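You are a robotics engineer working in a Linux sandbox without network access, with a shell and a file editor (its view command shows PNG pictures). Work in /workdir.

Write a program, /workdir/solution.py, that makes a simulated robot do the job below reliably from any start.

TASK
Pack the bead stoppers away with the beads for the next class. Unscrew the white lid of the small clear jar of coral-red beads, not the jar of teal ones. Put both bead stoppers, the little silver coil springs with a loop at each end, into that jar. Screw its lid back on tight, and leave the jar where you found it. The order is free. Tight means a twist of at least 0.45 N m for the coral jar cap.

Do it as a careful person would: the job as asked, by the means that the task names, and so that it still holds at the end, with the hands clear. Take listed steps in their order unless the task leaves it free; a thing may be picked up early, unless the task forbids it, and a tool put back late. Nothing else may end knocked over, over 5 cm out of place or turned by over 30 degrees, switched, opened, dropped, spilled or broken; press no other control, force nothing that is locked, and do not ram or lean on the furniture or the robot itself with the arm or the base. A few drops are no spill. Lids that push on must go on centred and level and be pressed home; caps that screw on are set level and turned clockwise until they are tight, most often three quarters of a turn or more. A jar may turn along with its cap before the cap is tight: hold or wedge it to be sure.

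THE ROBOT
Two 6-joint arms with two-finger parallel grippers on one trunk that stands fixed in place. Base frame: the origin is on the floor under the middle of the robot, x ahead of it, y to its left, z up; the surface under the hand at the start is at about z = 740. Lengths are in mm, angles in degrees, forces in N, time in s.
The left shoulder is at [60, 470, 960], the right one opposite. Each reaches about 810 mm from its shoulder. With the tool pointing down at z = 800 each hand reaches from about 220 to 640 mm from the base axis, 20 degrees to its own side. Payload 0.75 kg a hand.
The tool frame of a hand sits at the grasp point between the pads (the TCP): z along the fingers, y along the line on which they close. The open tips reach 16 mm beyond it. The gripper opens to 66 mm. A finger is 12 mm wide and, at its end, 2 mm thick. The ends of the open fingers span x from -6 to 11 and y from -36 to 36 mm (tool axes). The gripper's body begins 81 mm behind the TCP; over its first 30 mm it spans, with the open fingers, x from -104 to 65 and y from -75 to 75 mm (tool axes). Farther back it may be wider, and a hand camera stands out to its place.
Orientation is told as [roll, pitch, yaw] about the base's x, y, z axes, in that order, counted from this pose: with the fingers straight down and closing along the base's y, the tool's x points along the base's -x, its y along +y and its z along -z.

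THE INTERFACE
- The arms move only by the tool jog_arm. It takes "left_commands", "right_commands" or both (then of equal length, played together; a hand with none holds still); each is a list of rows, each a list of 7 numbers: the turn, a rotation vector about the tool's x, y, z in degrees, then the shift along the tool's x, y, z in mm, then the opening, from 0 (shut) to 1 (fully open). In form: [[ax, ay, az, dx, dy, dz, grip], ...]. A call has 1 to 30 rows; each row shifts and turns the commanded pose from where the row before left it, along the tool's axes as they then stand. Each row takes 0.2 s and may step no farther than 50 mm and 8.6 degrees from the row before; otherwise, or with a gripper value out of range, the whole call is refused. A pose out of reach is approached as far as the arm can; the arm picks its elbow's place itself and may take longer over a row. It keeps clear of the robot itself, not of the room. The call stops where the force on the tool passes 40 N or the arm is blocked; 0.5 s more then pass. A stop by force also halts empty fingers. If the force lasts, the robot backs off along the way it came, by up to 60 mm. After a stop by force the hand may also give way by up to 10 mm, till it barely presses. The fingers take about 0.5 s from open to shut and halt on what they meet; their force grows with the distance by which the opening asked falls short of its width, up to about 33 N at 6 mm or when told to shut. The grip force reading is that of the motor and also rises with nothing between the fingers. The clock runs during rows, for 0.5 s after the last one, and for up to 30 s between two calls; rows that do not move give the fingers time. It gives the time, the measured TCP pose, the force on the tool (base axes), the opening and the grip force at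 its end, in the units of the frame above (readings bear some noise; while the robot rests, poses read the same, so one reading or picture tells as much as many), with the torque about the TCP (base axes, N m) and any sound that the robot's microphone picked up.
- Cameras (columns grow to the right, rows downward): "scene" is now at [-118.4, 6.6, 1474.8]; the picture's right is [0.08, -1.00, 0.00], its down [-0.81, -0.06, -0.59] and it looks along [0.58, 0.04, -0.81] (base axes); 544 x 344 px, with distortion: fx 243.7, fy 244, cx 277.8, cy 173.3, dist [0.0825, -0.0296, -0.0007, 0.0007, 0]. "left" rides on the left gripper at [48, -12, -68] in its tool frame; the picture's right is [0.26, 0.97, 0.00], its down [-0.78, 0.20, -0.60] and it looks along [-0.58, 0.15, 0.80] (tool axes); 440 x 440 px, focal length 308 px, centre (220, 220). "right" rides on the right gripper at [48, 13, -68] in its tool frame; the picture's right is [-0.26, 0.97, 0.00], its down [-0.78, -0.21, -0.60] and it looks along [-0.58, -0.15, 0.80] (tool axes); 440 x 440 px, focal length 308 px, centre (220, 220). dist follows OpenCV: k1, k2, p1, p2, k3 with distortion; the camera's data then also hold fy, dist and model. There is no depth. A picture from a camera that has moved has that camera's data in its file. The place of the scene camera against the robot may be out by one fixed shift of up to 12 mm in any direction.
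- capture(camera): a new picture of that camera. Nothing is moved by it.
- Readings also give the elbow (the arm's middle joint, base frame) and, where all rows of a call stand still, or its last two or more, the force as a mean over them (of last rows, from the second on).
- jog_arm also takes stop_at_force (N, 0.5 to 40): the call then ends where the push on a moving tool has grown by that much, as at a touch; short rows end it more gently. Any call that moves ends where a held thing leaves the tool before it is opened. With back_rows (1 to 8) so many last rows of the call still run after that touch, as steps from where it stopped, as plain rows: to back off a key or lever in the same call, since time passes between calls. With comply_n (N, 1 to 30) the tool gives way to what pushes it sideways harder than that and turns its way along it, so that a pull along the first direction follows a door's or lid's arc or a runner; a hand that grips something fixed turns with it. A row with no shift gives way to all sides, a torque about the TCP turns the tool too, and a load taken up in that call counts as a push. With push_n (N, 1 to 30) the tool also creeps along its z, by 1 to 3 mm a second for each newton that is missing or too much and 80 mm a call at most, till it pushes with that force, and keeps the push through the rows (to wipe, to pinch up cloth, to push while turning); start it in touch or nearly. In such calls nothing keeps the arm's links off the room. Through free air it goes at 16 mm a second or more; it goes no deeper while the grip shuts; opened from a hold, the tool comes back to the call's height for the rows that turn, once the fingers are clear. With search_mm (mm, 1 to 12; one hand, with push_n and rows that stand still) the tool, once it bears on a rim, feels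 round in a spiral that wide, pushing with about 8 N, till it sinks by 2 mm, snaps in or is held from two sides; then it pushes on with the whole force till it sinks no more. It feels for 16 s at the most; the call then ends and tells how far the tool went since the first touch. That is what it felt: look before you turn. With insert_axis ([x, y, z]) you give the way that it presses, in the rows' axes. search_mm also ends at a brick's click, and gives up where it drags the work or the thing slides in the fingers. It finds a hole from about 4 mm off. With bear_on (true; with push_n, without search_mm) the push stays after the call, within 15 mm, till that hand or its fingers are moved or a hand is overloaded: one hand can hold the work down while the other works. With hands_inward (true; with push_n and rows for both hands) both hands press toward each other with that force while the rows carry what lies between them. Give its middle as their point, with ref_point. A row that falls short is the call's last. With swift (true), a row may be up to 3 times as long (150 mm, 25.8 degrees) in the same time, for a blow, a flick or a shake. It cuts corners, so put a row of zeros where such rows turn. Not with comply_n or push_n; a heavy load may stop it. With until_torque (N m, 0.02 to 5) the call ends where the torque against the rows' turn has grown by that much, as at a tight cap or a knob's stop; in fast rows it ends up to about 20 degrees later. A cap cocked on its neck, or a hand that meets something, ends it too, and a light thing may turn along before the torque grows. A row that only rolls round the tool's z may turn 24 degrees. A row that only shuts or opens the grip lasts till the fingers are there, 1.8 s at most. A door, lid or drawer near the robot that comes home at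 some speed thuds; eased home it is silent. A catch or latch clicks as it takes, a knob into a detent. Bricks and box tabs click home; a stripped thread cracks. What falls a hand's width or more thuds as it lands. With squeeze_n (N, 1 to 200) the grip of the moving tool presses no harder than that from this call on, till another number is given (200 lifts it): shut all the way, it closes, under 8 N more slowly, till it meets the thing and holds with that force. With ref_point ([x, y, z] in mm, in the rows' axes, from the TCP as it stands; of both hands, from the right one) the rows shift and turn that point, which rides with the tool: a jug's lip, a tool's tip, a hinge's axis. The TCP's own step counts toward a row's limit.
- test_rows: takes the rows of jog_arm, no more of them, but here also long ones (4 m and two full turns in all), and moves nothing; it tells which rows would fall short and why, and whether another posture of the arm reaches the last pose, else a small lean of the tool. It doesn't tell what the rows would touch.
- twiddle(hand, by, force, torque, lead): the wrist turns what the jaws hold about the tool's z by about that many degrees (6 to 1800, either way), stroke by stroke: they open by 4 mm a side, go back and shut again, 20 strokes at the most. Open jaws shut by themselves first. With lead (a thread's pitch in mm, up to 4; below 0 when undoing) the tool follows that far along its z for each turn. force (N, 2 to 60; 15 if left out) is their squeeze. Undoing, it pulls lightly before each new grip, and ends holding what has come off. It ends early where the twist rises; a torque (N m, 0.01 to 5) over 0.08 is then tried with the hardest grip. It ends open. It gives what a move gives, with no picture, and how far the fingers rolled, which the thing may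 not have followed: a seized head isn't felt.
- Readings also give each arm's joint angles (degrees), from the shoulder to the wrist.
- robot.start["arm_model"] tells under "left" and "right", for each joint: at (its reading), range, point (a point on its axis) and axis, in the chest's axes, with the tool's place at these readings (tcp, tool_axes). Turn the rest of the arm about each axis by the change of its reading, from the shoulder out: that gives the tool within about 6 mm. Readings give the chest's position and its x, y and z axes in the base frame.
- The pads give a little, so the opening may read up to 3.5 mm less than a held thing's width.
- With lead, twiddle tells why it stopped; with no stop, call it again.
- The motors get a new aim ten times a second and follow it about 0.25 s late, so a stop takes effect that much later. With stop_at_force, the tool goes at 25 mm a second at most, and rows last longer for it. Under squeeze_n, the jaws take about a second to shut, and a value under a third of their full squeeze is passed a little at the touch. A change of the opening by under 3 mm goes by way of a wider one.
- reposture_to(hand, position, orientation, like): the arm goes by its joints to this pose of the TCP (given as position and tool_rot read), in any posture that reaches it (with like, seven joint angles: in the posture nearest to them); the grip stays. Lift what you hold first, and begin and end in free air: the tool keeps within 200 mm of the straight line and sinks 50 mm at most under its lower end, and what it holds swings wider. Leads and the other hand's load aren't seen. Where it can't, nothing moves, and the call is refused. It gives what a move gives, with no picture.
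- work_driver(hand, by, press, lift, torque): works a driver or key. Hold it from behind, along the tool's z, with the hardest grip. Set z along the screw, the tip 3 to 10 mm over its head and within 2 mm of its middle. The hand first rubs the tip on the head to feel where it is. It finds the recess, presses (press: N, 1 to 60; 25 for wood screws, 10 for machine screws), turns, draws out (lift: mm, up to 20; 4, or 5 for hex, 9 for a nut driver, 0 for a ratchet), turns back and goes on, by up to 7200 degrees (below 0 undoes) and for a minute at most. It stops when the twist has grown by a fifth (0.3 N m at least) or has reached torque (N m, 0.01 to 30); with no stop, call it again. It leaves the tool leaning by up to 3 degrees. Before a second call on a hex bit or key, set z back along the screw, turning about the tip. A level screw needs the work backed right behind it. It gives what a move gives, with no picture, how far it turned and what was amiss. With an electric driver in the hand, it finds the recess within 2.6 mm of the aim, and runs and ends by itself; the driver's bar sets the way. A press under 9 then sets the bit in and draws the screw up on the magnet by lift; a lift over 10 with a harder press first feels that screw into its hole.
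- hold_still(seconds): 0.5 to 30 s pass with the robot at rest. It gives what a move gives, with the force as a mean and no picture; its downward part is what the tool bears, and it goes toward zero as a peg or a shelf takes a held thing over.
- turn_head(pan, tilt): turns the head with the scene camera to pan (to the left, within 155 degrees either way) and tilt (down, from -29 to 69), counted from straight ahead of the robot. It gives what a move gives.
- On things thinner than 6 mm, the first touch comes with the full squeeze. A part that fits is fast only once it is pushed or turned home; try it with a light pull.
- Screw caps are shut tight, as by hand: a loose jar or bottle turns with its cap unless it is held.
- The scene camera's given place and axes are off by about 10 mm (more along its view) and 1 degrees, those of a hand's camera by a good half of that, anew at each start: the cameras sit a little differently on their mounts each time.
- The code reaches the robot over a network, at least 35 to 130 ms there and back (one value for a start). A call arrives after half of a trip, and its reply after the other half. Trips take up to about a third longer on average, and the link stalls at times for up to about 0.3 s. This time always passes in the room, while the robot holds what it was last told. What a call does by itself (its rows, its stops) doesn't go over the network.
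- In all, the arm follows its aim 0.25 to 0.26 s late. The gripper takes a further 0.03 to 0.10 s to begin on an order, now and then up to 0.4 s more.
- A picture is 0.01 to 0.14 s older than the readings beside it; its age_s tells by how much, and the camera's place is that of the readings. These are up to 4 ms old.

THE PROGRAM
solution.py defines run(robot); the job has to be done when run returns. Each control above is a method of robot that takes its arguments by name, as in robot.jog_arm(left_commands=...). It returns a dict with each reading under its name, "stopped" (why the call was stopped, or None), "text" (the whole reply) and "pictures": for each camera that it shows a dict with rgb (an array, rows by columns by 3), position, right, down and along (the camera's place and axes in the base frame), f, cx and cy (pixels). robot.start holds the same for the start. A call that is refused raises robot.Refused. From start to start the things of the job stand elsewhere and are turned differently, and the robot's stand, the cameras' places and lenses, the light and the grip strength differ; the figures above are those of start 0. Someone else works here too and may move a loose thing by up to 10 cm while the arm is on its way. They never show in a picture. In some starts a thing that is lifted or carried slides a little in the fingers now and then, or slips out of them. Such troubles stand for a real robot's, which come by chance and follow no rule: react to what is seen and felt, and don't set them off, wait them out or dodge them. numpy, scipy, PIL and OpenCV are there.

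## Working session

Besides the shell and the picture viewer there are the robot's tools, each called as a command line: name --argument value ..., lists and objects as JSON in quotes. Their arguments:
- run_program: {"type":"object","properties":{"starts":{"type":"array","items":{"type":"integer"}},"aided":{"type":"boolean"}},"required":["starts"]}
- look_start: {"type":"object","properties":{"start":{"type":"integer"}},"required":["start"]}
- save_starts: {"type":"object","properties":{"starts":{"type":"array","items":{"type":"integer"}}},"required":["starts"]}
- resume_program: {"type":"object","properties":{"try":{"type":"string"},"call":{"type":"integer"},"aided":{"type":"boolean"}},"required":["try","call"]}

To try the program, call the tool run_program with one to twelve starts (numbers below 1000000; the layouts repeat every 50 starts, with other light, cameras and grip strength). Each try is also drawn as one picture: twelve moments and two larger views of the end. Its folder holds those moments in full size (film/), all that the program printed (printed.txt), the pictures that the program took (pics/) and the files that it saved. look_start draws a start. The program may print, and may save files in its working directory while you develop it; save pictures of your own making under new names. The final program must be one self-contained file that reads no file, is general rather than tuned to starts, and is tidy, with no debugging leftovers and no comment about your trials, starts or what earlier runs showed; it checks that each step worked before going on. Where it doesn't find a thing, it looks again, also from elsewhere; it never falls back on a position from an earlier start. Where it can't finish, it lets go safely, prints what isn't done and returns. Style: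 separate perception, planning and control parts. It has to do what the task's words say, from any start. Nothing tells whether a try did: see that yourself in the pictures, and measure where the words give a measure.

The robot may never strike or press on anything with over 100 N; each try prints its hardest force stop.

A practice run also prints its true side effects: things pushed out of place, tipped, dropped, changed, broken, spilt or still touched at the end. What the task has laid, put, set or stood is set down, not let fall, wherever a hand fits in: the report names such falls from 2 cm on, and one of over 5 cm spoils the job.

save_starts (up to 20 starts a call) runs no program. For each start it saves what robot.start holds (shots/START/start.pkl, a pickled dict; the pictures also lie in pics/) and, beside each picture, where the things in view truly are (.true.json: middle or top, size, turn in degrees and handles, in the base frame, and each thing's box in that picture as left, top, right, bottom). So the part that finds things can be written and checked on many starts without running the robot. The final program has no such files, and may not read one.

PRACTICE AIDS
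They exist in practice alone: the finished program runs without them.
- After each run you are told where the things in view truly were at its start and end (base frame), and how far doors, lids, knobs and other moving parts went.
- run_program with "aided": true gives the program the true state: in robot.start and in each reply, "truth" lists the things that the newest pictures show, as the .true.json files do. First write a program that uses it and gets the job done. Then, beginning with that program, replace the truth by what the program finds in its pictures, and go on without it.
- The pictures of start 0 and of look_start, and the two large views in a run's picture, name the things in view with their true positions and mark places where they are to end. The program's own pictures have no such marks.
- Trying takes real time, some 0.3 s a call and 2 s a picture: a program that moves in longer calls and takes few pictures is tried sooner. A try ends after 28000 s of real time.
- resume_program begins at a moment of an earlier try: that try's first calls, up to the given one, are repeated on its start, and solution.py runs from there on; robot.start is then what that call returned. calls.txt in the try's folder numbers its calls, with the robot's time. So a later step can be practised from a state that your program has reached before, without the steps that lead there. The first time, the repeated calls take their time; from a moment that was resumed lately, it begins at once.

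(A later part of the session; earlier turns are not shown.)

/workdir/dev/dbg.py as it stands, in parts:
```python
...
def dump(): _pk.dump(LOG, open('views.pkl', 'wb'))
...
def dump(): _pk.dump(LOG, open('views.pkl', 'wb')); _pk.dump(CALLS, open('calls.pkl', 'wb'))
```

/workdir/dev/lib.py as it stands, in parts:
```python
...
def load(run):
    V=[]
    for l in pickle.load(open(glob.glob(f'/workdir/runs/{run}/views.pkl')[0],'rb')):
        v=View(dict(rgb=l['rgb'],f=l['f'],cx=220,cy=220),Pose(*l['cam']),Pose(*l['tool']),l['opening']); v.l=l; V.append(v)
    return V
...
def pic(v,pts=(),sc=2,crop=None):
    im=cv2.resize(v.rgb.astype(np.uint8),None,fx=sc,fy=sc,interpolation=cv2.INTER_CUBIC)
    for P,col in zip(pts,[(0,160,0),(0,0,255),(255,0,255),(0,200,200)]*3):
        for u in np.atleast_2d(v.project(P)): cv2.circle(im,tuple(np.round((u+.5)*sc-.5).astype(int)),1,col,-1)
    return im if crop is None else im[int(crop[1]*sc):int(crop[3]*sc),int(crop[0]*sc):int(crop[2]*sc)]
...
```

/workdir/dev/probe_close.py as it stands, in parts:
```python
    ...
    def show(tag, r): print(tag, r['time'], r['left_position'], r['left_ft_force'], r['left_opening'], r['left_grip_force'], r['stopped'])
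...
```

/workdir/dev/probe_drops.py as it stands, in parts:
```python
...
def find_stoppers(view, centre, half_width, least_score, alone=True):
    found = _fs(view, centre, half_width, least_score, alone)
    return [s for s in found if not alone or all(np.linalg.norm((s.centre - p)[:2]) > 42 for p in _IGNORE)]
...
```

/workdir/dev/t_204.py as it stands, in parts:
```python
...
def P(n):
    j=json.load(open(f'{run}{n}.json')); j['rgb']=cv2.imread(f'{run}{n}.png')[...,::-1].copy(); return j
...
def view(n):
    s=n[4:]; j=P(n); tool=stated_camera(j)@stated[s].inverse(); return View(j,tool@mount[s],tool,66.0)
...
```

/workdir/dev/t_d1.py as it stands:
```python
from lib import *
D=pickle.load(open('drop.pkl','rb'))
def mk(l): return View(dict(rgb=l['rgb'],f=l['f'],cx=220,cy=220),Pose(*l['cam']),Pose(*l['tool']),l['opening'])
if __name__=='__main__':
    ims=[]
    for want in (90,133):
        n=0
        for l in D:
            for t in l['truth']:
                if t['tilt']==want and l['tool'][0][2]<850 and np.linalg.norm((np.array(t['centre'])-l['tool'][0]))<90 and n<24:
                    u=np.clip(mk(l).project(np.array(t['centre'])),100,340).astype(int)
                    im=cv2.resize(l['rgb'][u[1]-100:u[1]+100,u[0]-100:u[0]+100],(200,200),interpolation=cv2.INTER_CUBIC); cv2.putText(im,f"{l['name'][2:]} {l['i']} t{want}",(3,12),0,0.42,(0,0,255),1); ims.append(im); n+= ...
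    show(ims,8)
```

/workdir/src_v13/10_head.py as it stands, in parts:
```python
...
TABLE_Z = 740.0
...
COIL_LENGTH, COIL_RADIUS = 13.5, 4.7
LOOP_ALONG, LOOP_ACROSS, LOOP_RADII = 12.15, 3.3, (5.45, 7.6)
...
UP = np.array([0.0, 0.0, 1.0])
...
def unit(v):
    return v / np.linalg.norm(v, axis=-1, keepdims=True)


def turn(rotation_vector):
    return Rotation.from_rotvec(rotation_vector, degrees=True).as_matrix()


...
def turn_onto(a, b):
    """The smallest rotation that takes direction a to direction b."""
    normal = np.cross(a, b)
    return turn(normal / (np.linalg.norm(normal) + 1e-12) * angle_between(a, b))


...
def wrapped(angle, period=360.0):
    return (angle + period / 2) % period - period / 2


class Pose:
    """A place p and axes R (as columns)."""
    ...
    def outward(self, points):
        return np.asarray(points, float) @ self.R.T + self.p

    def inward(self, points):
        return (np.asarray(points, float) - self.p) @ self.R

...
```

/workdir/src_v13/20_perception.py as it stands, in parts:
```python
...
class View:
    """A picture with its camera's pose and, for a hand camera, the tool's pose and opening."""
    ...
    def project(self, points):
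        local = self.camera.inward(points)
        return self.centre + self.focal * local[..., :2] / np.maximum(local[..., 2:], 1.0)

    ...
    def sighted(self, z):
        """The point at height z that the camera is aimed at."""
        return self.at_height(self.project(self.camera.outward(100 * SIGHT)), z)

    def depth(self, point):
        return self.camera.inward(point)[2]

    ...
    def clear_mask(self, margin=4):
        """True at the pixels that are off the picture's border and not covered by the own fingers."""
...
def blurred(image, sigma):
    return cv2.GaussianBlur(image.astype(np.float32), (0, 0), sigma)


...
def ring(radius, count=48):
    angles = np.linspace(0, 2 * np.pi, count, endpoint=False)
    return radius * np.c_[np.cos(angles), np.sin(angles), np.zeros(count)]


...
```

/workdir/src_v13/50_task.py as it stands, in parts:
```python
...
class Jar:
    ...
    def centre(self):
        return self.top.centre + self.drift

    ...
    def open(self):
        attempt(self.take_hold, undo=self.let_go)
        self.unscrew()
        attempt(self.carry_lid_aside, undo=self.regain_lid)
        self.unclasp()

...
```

View /workdir/pics/m.png

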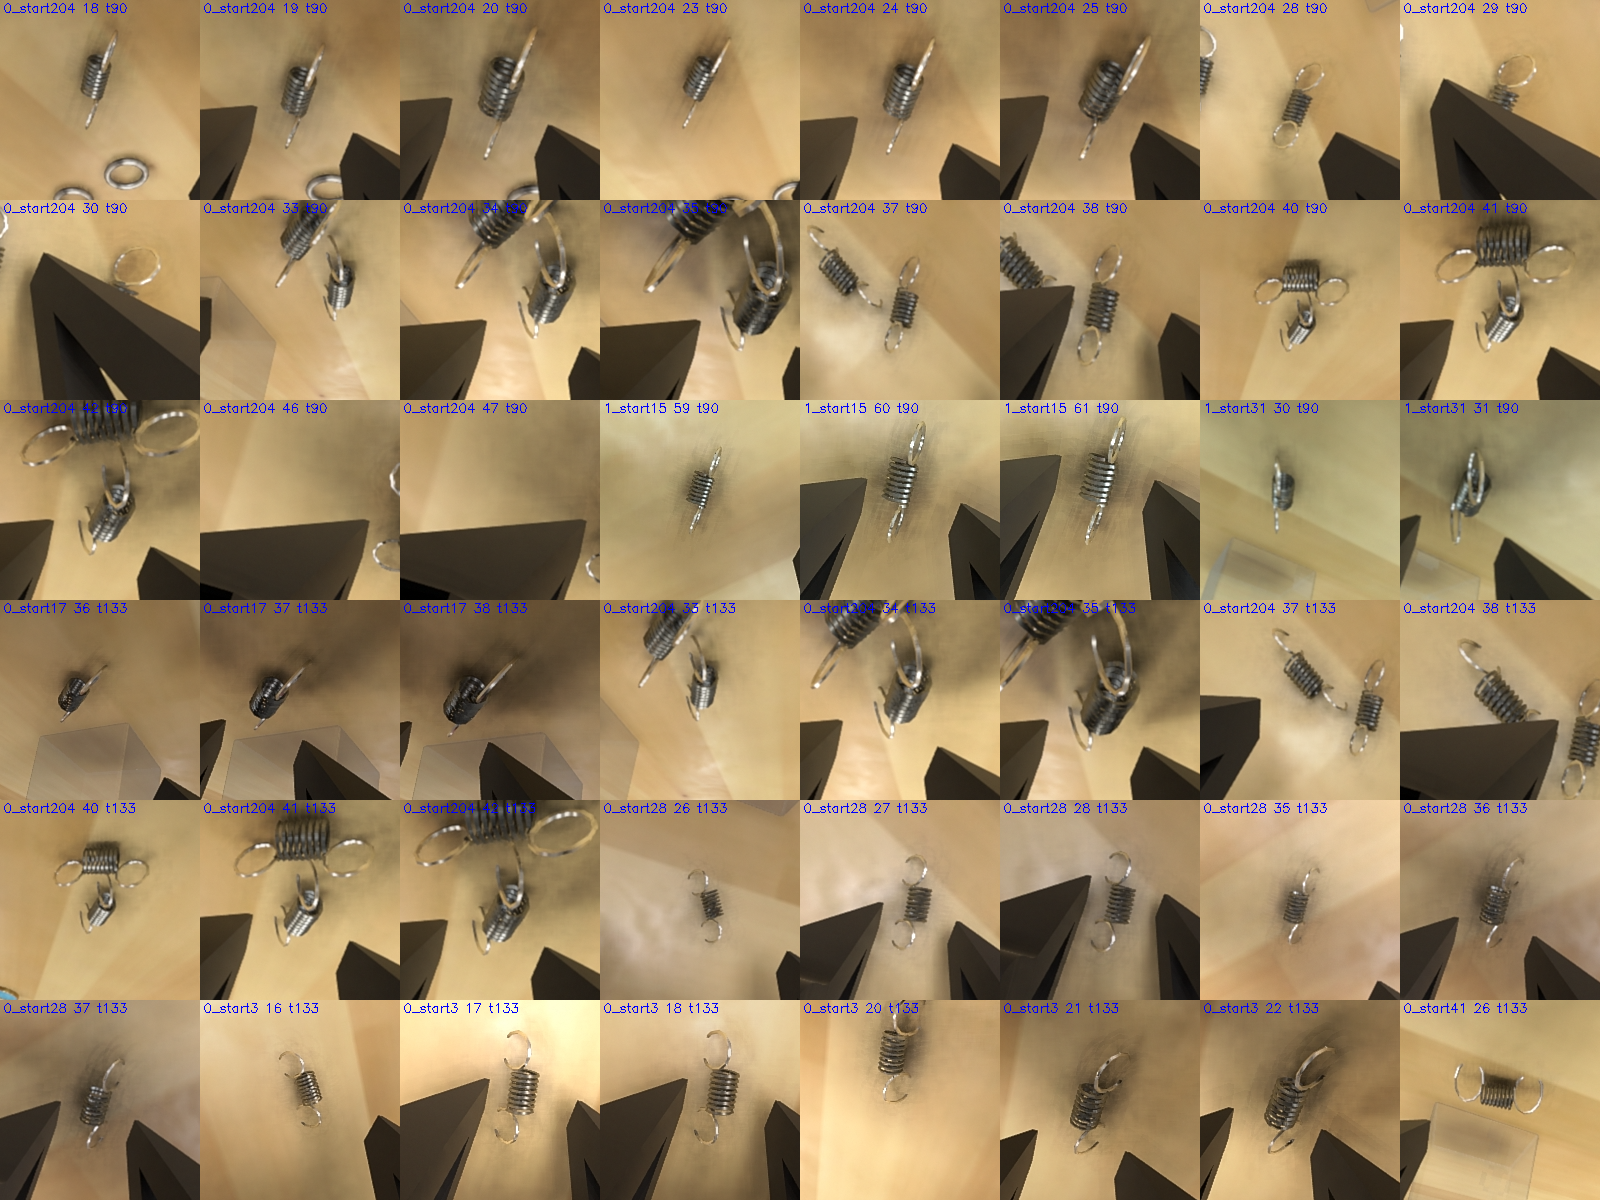

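```bash
cd /workdir/dev && cat > t_d2.py <<'EOF'
from t_d1 import *
from multiprocessing import Pool
cv2.setNumThreads(1)
def far(l): return l['tool'][0][2]>880 and l['opening']>60 and l['cam'][1][2,2]<-0.55
def one(k):
    l=D[k]; v=mk(l); c=v.sighted(TABLE_Z+COIL_RADIUS)
    f=find_stoppers(v,c,160,0.03); out=[]; used=set()
    jar=[np.array(t['centre']) for t in l['others'] if t['name']=='acrylic block']
    for t in l['truth']:
        p=np.array(t['centre']); u=v.project(p)
        near=[j for j,s in enumerate(f) if np.linalg.norm(s.centre-p)<38]; used|=set(near)
        if np.abs(p-c).max()>130 or u.min()<25 or u.max()>415 or not v.clear_mask(14)[int(u[1]),int(u[0])]: continue
        out.append((k,t['tilt'],float(f[near[0]].score) if near else 0, wrapped(f[near[0]].heading-t['yaw'],180) if near else 0, np.linalg.norm((p-jar[0])[:2]) if jar else 300, v.depth(p), p))
    return out,[(k,float(s.score),s.centre) for j,s in enumerate(f) if j not in used]
if __name__=='__main__':
    ks=[k for k,l in enumerate(D) if far(l)]; print(len(ks))
    with Pool(2) as P: R=P.map(one,ks,8)
    pickle.dump(R,open('far_old.pkl','wb'))
    pos=sum((r[0] for r in R),[]); neg=sum((r[1] for r in R),[])
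    for tilt in ((0,180),(90,),(133,)):
        for lo,hi in ((0,80),(80,999)):
            s=np.array([p[2] for p in pos if p[1] in tilt and lo<p[4]<=hi and p[5]<340]); h=np.array([abs(p[3]) for p in pos if p[1] in tilt and lo<p[4]<=hi and p[2]>.075])
            if len(s): print(tilt,lo,len(s),np.percentile(s,[0,10,25,50,90])*100,'clear',(s>.075).mean().round(2),'faint',(s>.055).mean().round(2),'heading err',np.percentile(h,[50,90,100]))
    n=np.array([x[1] for x in neg]); print('false',[(th,int((n>th).sum())) for th in (.04,.055,.065,.075,.09)])
EOF
time python3 t_d2.py
```

```text
307
(0, 180) 0 42 [ 0.   7.6 10.9 14.3 16.5] clear 0.88 faint 0.95 heading err [ 6.  9. 32.]
(0, 180) 80 137 [ 0.   9.6 13.2 15.7 21.9] clear 0.95 faint 0.97 heading err [ 4.  9. 41.]
(90,) 0 3 [10.2 10.7 11.3 12.5 13.4] clear 1.0 faint 1.0 heading err [21. 33. 36.]
(90,) 80 26 [ 5.3  6.   6.9  8.4 10.8] clear 0.62 faint 0.96 heading err [ 4.   7.5 19. ]
(133,) 0 7 [ 5.8  7.   8.1  9.3 13.2] clear 0.86 faint 1.0 heading err [ 6.5 26.  27. ]
(133,) 80 16 [ 8.3  8.6  9.3 10.4 12.7] clear 1.0 faint 1.0 heading err [ 6. 45. 56.]
false [(0.04, 303), (0.055, 60), (0.065, 33), (0.075, 16), (0.09, 6)]
real	3m28.378s
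user	6m44.630s
sys	0m5.021s
```

```bash
cd /workdir && ./build.sh src/50_task.py && md5sum solution.py final_v13.py && sed -n 110,355p src/20_perception.py | grep -n -E "^def |^class |^[A-Z_]+ ?=" 
```

```text
1834 solution.py
fa735b6a2fe4ce9a253b95bb42809b3c  solution.py
fa735b6a2fe4ce9a253b95bb42809b3c  final_v13.py
8:def calibrate_mount(picture, stated_mount, opening):
44:def coral_mask(view):
50:def coral_patches(view, z):
63:def nearest_beads(view, guess):
71:def ring(radius, count=48):
76:def cylinder(centre, radius, heights):
80:def fit_beads(view, guess, pixels, free_axes, most_scatter):
95:def locate_beads(view, guess, spread):
103:def locate_beads_beside(view, guess):
111:def changed_area(before, after):
127:class Lid:
156:def edge_maps(view, count):
166:def search_lid(view, guess, spread, tilt_spread):
191:def refine_lid(view, guess, tilt_spread):
219:def is_white(view, lid):
227:def find_lid(view, guess, spread, tilt_spread=5.0, least_support=0.78):
```

```bash
cd /workdir/dev && cat > t_d3.py <<'EOF'
from t_d1 import *
R=pickle.load(open('far_old.pkl','rb'))
pos=sum((r[0] for r in R),[]); neg=sum((r[1] for r in R),[])
def crop(k,p,txt):
    l=D[k]; u=np.clip(mk(l).project(p),50,390).astype(int)
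    im=cv2.resize(l['rgb'][u[1]-50:u[1]+50,u[0]-50:u[0]+50],(200,200),interpolation=cv2.INTER_CUBIC); cv2.putText(im,f"{l['name'][2:].replace('start','')} {l['i']} {txt}",(3,12),0,0.42,(0,0,255),1); return im
a=[crop(p[0],p[6],f"t{p[1]} {p[2]:.3f}") for p in sorted(pos,key=lambda p:p[2]) if p[5]<340][:24]
b=[crop(n[0],n[2],f"FALSE {n[1]:.3f}") for n in sorted(neg,key=lambda n:-n[1])][:24]
show(a+b,8)
EOF
python3 t_d3.py
```

```text
(no output)
```

View /workdir/pics/m.png

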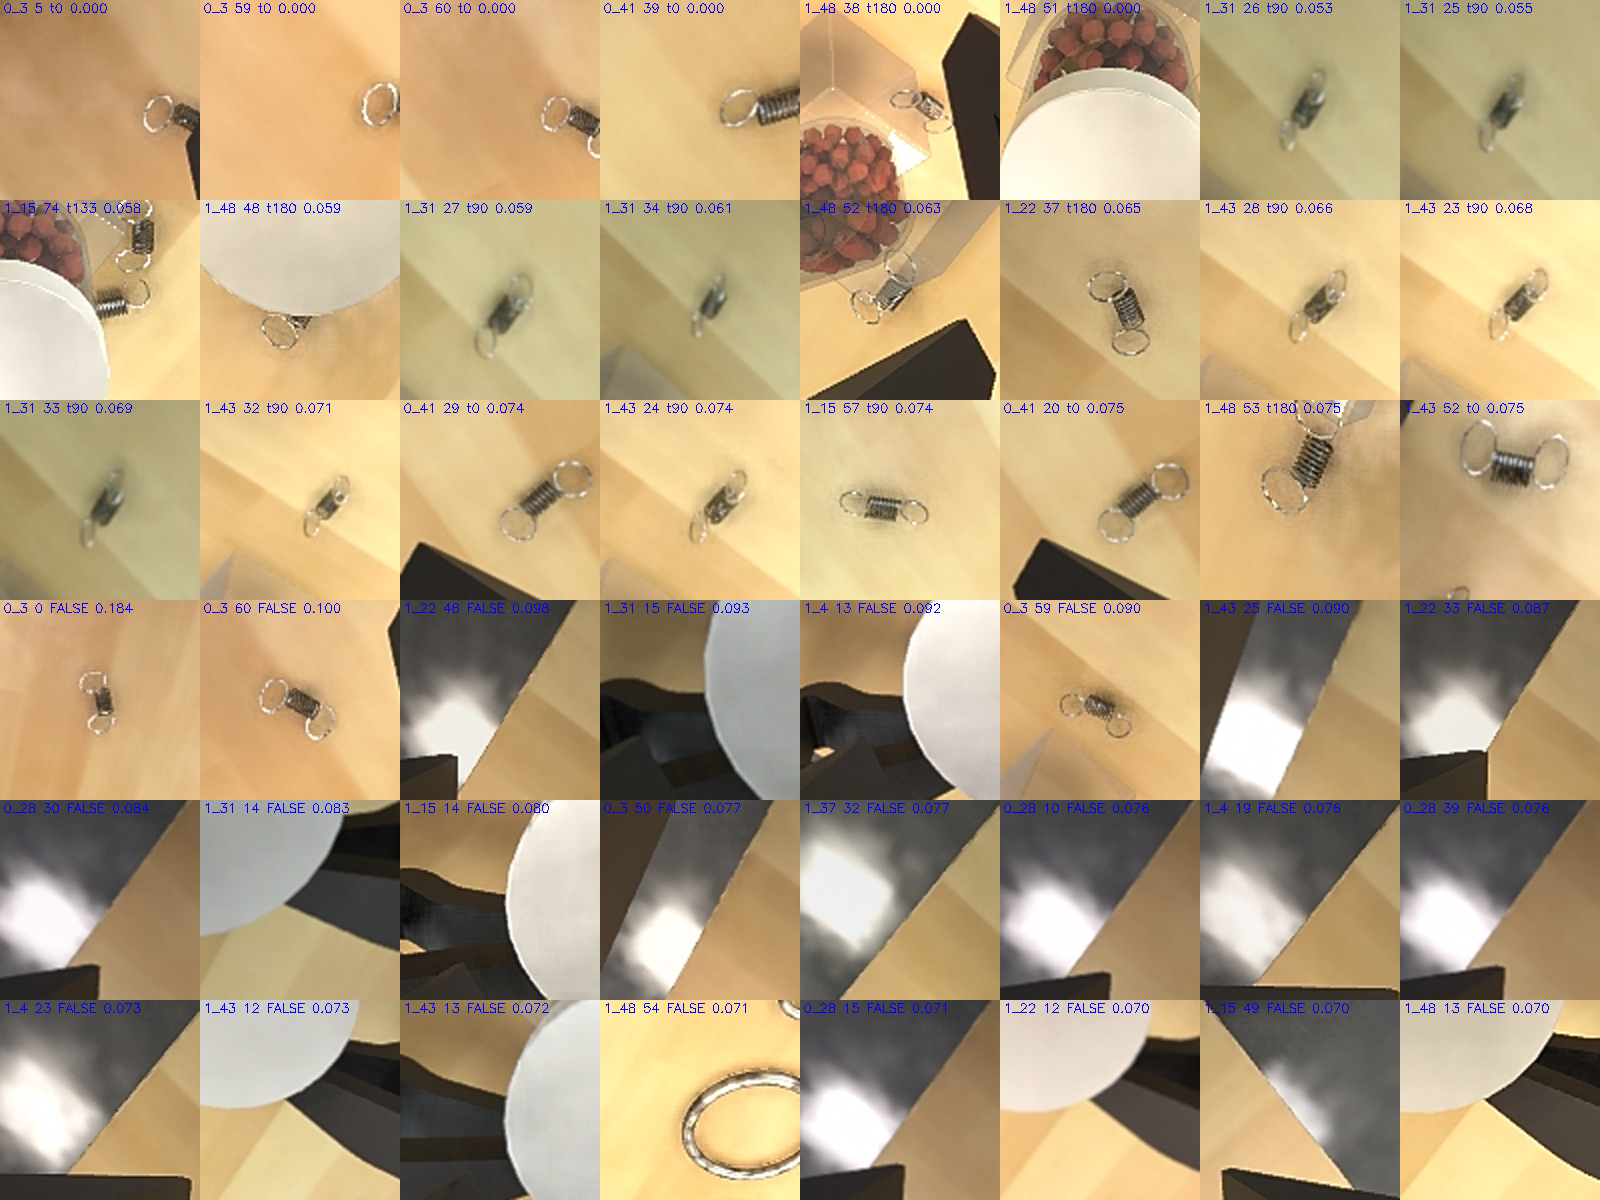

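```bash
cd /workdir/dev && cat > new_stoppers.py <<'EOF'


# --- The stoppers ----------------------------------------------------------------------------------------------------

RESTING_ROLLS = (0.0, 90.0, -47.0)      # about its coil: the loops lie level, stand upright or slant down
K = dict(thin=0.5, clip=0.25, around=1.0, side=0.5, floor=0.01, length=20.0, tex=0.0, bg=2.0)


class Stopper:
    """The middle of a stopper's coil, the bearing of its axis and how well the picture fits a stopper."""

    def __init__(self, centre, heading, score):
        self.centre, self.heading, self.score = np.array(centre, float), heading, score


def stopper_outline(heading, roll=0.0):
    """Points round both ends of the coil and along both loops, from the coil's middle."""
    c, s, zero = ring(1.0, 36).T
    coil = [np.c_[zero + end * COIL_LENGTH / 2, COIL_RADIUS * c, COIL_RADIUS * s] for end in (-1, 1)]
    loops = [np.c_[end * LOOP_ALONG + LOOP_RADII[0] * c, LOOP_ACROSS + LOOP_RADII[1] * s, zero] for end in (-1, 1)]
    axes = turn(UP * heading) @ turn([roll, 0.0, 0.0])
    return np.vstack(coil) @ axes.T, np.array(loops) @ axes.T


class Patch:
    """A square of the picture, spread on a plane through centre that is level or else faces the camera: how dark and
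    how metallic each spot is against the wood."""

    def __init__(self, view, centre, half_width, pitch, level=False):
        self.sight, self.pitch = centre - view.camera.p, pitch
        self.plane = Pose(centre, np.eye(3) if level else turn_onto(UP, -self.sight))
        self.middle = int(half_width / pitch)
        rows, columns = np.mgrid[-self.middle:self.middle + 1, -self.middle:self.middle + 1] * pitch
        self.points = self.plane.outward(np.stack([columns, rows, 0 * rows], -1))
        pixels = view.project(self.points).astype(np.float32)
        clear = cv2.remap(view.clear_mask(2).astype(np.uint8), pixels, None, cv2.INTER_NEAREST) > 0
        clear &= view.camera.inward(self.points)[..., 2] > 30
        rgb = cv2.remap(view.rgb, pixels, None, cv2.INTER_LINEAR, borderMode=cv2.BORDER_REPLICATE)
        rgb[~clear] = np.median(rgb[clear], 0) if clear.any() else 0
        ratio, wood = self.against_median(rgb, 14)
        dark, metal = 1 - ratio[..., 0], ratio[..., 2] - ratio[..., 0]
        self.coil = (np.clip(dark, -0.1, 0.7) + 0.7 * np.clip(metal, -0.05, 0.4)) * clear
        self.clutter = np.where(clear, np.clip(np.abs(dark) + np.abs(metal) - 0.08, 0, 0.4), 0.2).astype(np.float32)
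        self.on_wood = clear & (wood[..., 0] > 1.08 * wood[..., 2])
        fine = self.against_median(rgb, 2.5)[0]
        wire = np.clip(np.clip(metal, -0.05, None) + K['thin'] * np.abs(1 - fine[..., 0]), None, K['clip']) * clear
        self.wire = blurred(wire, 0.5 / pitch) - blurred(wire, K['bg'] / pitch)
        self.coil = self.coil + K['tex'] * np.clip(np.abs(1 - fine[..., 0]), 0, 0.4) * clear
        self.smooth_coil = blurred(self.coil, 0.8 / pitch)

    def against_median(self, rgb, radius):
        median = cv2.medianBlur(rgb.astype(np.uint8), 2 * int(radius / self.pitch) + 1).astype(np.float32) + 5
        return (rgb + 5) / median, median

    def blobs(self, half_width, count):
        """The places within half_width of the centre that look most like a coil."""
        blob = blurred(self.coil, 2.5 / self.pitch) - blurred(self.coil, 8 / self.pitch)
        blob *= self.on_wood & (np.abs(self.plane.inward(self.points)).max(2) <= half_width)
        places = []
        while len(places) < count and blob.max() > 0.06:
            places.append(self.points[np.unravel_index(blob.argmax(), blob.shape)])
            blob[np.linalg.norm(self.points - places[-1], axis=2) < 11] = 0
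        return places

    def fit(self, heading, roll, size, shifts, detail=False):
        """How well a stopper fits that looks size times as large as it would at the centre: the best score among
        those shifts (mm in the patch), and that shift."""
        def spots(offsets):
            local = size * offsets @ self.plane.R
            return local[..., :2] / (1 - local[..., 2:] / np.linalg.norm(self.sight))

        def read(image, places):
            pixels = self.middle + (places[:, None] + shifts) / self.pitch
            return cv2.remap(image, pixels.astype(np.float32), None, cv2.INTER_LINEAR)

        coil, loops = stopper_outline(heading, roll)
        ways = ring(1.0, 24)[:, :2]
        extents = (spots(coil) @ ways.T).max(0)
        reach = 1 / (ways @ ways.T / extents).max(1)[:, None]
        contrast = sum(weight * read(self.smooth_coil, ways * radius) for weight, radius in
                       ((0.6, reach - 1.2), (0.4, reach / 2), (-1.0, reach + 2.2)))
        sides = contrast.reshape(6, 4, -1).mean(1)
        coil_score = (1 - K['side']) * sides.mean(0) + K['side'] * sides.min(0)
        loop_scores = []
        for loop in loops:
            wire = spots(loop)
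            in_view = ((wire @ ways.T - extents).max(1) > 1.2) & (loop[:, 2] > -COIL_RADIUS)
            lengths = np.linalg.norm(wire - np.roll(wire, 1, 0), axis=1) * in_view
            loop_scores.append(lengths @ read(self.wire, wire) / np.sqrt(max(lengths.sum(), 1e-6) * max(lengths.sum(), K['length'])))
        loop_score = 0.5 * np.min(loop_scores, 0) + 0.5 * np.mean(loop_scores, 0)
        score = np.sqrt(np.clip(coil_score, 0, None) * np.clip(loop_score + K['floor'], 0, None))
        b = score.argmax()
        if detail:
            everything = np.vstack([spots(coil), *spots(loops)])
            hull = (everything @ ways.T).max(0)
            out = 1 / (ways @ ways.T / hull).max(1)[:, None]
            around = np.mean([read(self.clutter, ways * (out + gap))[:, b] for gap in (3, 5, 7)], 0)
            return dict(mean=sides[:, b].mean(), least=sides[:, b].min(), l1=min(l[b] for l in loop_scores), l2=max(l[b] for l in loop_scores), around=around.mean(), around_med=np.median(around))
        return score[b], heading, roll, size, tuple(shifts[b])


def square_of_shifts(half_width, count):
    return np.array(list(itertools.product(np.linspace(-half_width, half_width, count), repeat=2)))


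def fit_stopper(view, place, fine=True):
    """The stopper that best fits the picture about that place, with its distance taken from its size."""
    patch = Patch(view, place, 40, 0.4 if fine else 0.7)
    shifts = square_of_shifts(4.2, 13)
    rough = sorted((patch.fit(heading, roll, size, shifts) for roll in RESTING_ROLLS for size in ((0.94, 1.03, 1.12) if fine else (1.03,))
                   for heading in range(0, 180 if roll == 90 else 360, 12)), reverse=True)
    results = []
    for roll in RESTING_ROLLS:
        best = next(r for r in rough if r[2] == roll)
        for turns, sizes, near in (((-6, 0, 6), (0.92, 0.96, 1, 1.04, 1.08), square_of_shifts(1.5, 7)), ((-3, 0, 3), (0.98, 0.99, 1, 1.01, 1.02), square_of_shifts(0.75, 7)))[:1 + fine]:
            _, heading, roll, size, shift = best
            best = max(patch.fit(heading + a, roll, size * b, near + shift) for a in turns for b in sizes)
        results.append(best)
    score, heading, roll, size, shift = max(results)
    s = Stopper(view.camera.p + (patch.plane.outward([*shift, 0.0]) - view.camera.p) / size, heading, score)
    s.roll, s.size, s.results = roll, size, results
    s.detail = patch.fit(heading, roll, size, np.array([shift]), detail=True)
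    return s


def track_stopper(view, guess, spread):
    places = Patch(view, guess.centre, spread + 25, 0.7).blobs(spread + 3, 3)
    found = [fit_stopper(view, place) for place in places]
    return max(found, key=lambda s: s.score * (2 - min(abs(wrapped(s.heading - guess.heading, 180)), 30) / 30), default=None)


def find_stoppers(view, centre, half_width, least_score):
    places = Patch(view, centre, half_width + 25, 1.0, level=True).blobs(half_width, 12)
    found = [fit_stopper(view, place, fine=False) for place in places]
    return sorted((s for s in found if s.score > least_score), key=lambda s: -s.score)
EOF
cat > mk_close.py <<'EOF'
from t_d1 import *
import t_204
C=[]
for c in pickle.load(open('trk.pkl','rb')):
    C.append(dict(l=c['l'],g=c['g'],spread=c['spread'],yaw=c['yaw'],tilt=c['tilt'],old=(c['c'],c['h'],c['s']),name=c['name'],v=c['v'],k=c['k']))
import re
by={(l['name'],l['i']):l for l in D}
for d in sorted(glob.glob('/workdir/runs/06[01]_start*')):
    name=d.split('/')[-1]; prev=None; k=0; noted=[]
    for line in open(d+'/trace.txt'):
        if re.match(r'\d+ note',line): noted=[(np.array(c.split(),float),float(h)) for c,h in re.findall(r'st\[([^\]]*)\] h(-?[\d.]+)',line)]
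        if re.match(r'\d+ pinch',line): prev=None; k=0
        m=re.match(r'\s+track (?:st\[([^\]]*)\] h(-?[\d.]+) s([\d.]+)|None) .*v(\d+)',line)
        if m:
            l=by[name,int(m[4])]; g=prev or (noted[0] if noted else None); old=m[1] and (np.array(m[1].split(),float),float(m[2]),float(m[3]))
            if g and k<3:
                t=min(l['truth'],key=lambda t:np.linalg.norm(np.array(t['centre'])-g[0]),default=None)
                there=t is not None and np.linalg.norm(np.array(t['centre'])-g[0])<45
                C.append(dict(l=l,g=g,spread=(35,10,6)[k],yaw=t['yaw'] if there else None,tilt=t['tilt'] if there else None,old=old,name=name,v=int(m[4]),k=k))
            prev=old and old[:2]; k+=1
for n,g in (('153_left',(396,-123)),('163_left',(400,-122)),('267_right',(388,-128)),('278_right',(389,-127)),('300_right',(389,-127))):
    v=t_204.view(n); l=dict(rgb=v.rgb.astype(np.uint8),f=v.focal[0],cam=(v.camera.p,v.camera.R),tool=(v.tool.p,v.tool.R),opening=66.0)
    C.append(dict(l=l,g=(np.array([*g,744.7]),60),spread=35,yaw=53,tilt=133,old=None,name='059_start204',v=int(n[:3]),k=0))
pickle.dump(C,open('close.pkl','wb'))
import collections; print(len(C),collections.Counter((c['tilt'],c['old'] is None) for c in C))
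EOF
python3 mk_close.py
cat > t_n1.py <<'EOF'
from lib import *
from multiprocessing import Pool
cv2.setNumThreads(1)
exec(open('new_stoppers.py').read())
C=pickle.load(open('close.pkl','rb'))
def mk(l): return View(dict(rgb=l['rgb'],f=l['f'],cx=220,cy=220),Pose(*l['cam']),Pose(*l['tool']),l['opening'])
def one(i):
    c=C[i]; t=time.process_time(); r=track_stopper(mk(c['l']),Stopper(*c['g'],1),c['spread']); return i,time.process_time()-t,r
def draw(i,r,txt=''):
    c=C[i]; v=mk(c['l']); p=r.centre if r else c['g'][0]; u=np.clip(v.project(p),80,360).astype(int)
    pts=[] if r is None else [np.vstack([stopper_outline(r.heading,r.roll)[0],*stopper_outline(r.heading,r.roll)[1]])[::2]+r.centre]
    im=cv2.resize(pic(v,pts,2,(u[0]-80,u[1]-80,u[0]+80,u[1]+80)),(266,266),interpolation=cv2.INTER_AREA)
    cv2.putText(im,f"{c['name'][1:].replace('start','')} {c['v']} t{c['tilt']} "+(f"r{r.roll:.0f} {r.score:.2f} e{wrapped(r.heading-(c['yaw'] or 0),180):.0f}" if r else 'None')+txt,(3,12),0,0.42,(0,0,255),1); return im
def report(R):
    for name,sel in (('flat',lambda t:t is not None and (t<10 or t>170)),('90',lambda t:t==90),('133',lambda t:t==133)):
        S=[(C[i],r) for i,_,r in R if sel(C[i]['tilt'])]
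        ok=[(c,r) for c,r in S if r]
        if not ok: continue
        e=np.array([abs(wrapped(r.heading-c['yaw'],180)) for c,r in ok]); eo=np.array([abs(wrapped(c['old'][1]-c['yaw'],180)) if c['old'] else 90 for c,r in S])
        print(name,len(S),'none',len(S)-len(ok),'head',np.percentile(e,[50,90,98,100]),'>15:',(e>15).sum(),'old',np.percentile(eo,[50,90,98]),(eo>15).sum(),'score',np.percentile([r.score*100 for c,r in ok],[0,2,10,50]),'rolls',[sum(r.roll==x for c,r in ok) for x in RESTING_ROLLS])
        d=np.array([Pose(*c['l']['tool']).R.T@(r.centre-c['old'][0]) for c,r in ok if c['old']]); print('   vs old',np.median(d,0),np.percentile(np.abs(d),90,axis=0),'z',np.percentile([r.centre[2] for c,r in ok],[0,5,50,95,100]))
    print('absent',[r and round(float(r.score),2) for i,_,r in R if C[i]['tilt'] is None],'time',np.mean([r[1] for r in R]))
hard=[i for i,c in enumerate(C) if c['tilt'] is None or 10<c['tilt']<170 or c['old'] is None or c['old'][2]<0.165 or abs(wrapped(c['old'][1]-c['yaw'],180))>12]
some=sorted(set(hard)|set(range(0,len(C),12)))
if __name__=='__main__':
    for a in sys.argv[2:]: K[a.split('=')[0]]=float(a.split('=')[1])
    with Pool(2) as P: R=P.map(one,some if sys.argv[1]=='some' else range(len(C)),4)
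    pickle.dump(R,open('close_new.pkl','wb')); report(R)
    bad=sorted(R,key=lambda x:-99 if x[2] is None else x[2].score*100-abs(wrapped(x[2].heading-(C[x[0]]['yaw'] or 0),180))/2)
    show([draw(i,r) for i,_,r in bad[:24]],6)
EOF
time python3 t_n1.py some
```

```text
980 Counter({(0, False): 837, (133, False): 62, (90, False): 34, (180, False): 26, (None, True): 7, (180, True): 7, (133, True): 5, (0, True): 1, (90, True): 1})
flat 114 none 0 head [3. 7. 7. 8.] >15: 0 old [ 3.  33.9 90. ] 19 score [ 8.3 10.3 12.3 15.3] rolls [96, 0, 18]
   vs old [ 0.2 -0.  -0.2] [4.6 2.  8.7] z [736.1 738.5 748.2 753.4 758.4]
90 35 none 0 head [ 5.  17.4 35.2 61. ] >15: 4 old [ 4.  59.8 75.7] 6 score [ 7.3  8.6  9.5 11.6] rolls [0, 25, 10]
   vs old [-3.7  0.1  9.1] [11.   2.5 18.4] z [717.4 723.7 737.2 751.5 754.2]
133 67 none 0 head [ 3.   8.  11.7 16. ] >15: 1 old [ 3.  10.2 90. ] 5 score [ 8.5  8.6  9.5 11.8] rolls [3, 51, 13]
   vs old [-2.5  0.5  7.5] [ 9.   2.3 19. ] z [721.6 724.3 739.2 754.1 758.3]
absent [None, 0.05, 0.05, 0.03, 0.04, None, 0.03] time 0.7308233134394624
real	1m24.122s
user	2m42.883s
sys	0m1.524s
```

View /workdir/pics/m.png

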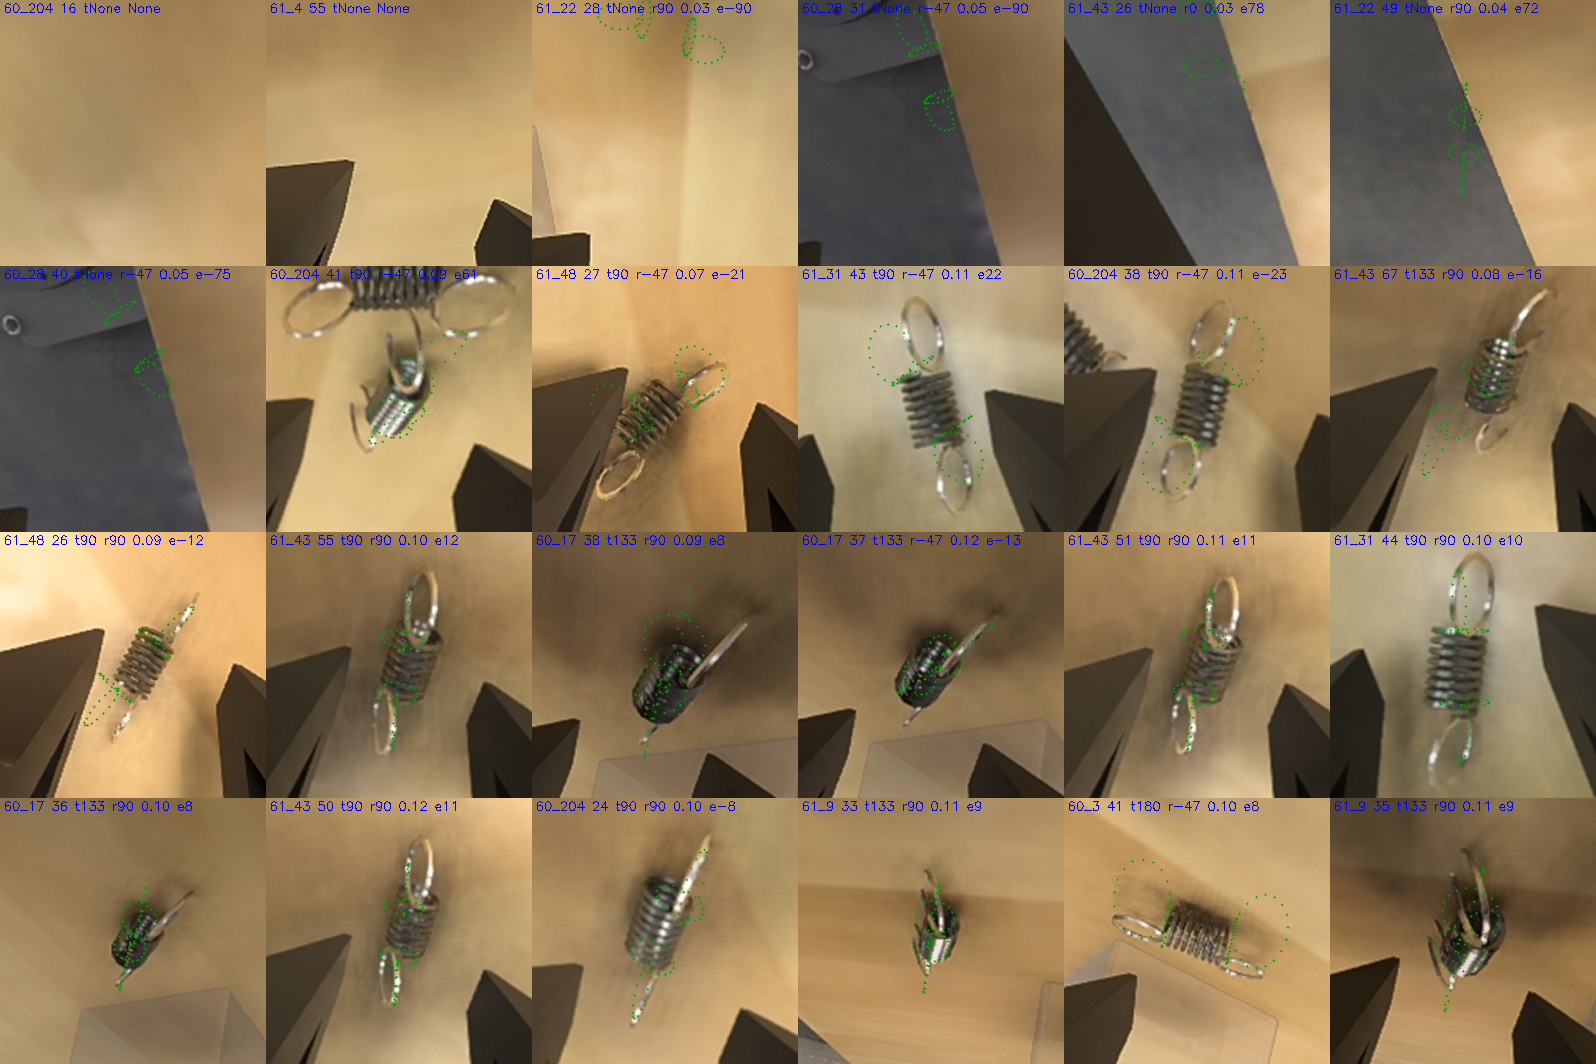

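```bash
cd /workdir/dev && cat > t_n2.py <<'EOF'
from t_n1 import *
R={i:r for i,_,r in pickle.load(open('close_new.pkl','rb'))}
ims=[]
for want in (0,180,90,133):
    cand=[]
    for i,r in R.items():
        c=C[i]
        if c['tilt']==want and r:
            v=mk(c['l']); u=np.clip(v.project(r.centre),75,365).astype(int); im=c['l']['rgb'][u[1]-75:u[1]+75,u[0]-75:u[0]+75]
            s=unit(r.centre-v.camera.p); a=turn(UP*c['yaw']).T@s
            cand.append((cv2.Laplacian(im[45:105,45:105,1],cv2.CV_32F).std()/im.mean()/v.depth(r.centre),i,im,a,(c['name'],round(c['yaw']))))
    seen=set(); n=0
    for _,i,im,a,key in sorted(cand,key=lambda x:-x[0]):
        k=(key,round(a[0]*2),round(a[1]*3))
        if k in seen or n>=5: continue
        seen.add(k); n+=1
        im=cv2.resize(im,(320,320),interpolation=cv2.INTER_CUBIC); cv2.putText(im,f"{i} t{want} view {a[0]:.2f} {a[1]:.2f} {a[2]:.2f}",(3,14),0,0.5,(0,0,255),1)
        v=mk(C[i]['l']); o=v.project(R[i].centre)
        for ax,col in zip(turn(UP*C[i]['yaw']).T,((255,0,0),(0,160,0),(0,0,255))):
            d=(v.project(R[i].centre+6*ax)-o)*320/150; cv2.line(im,(45,275),(int(45+d[0]),int(275+d[1])),col,2)
        ims.append(im)
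    while n<5: ims.append(0*ims[0]); n+=1
show(ims,5)
EOF
python3 t_n2.py
```

```text
(no output)
```

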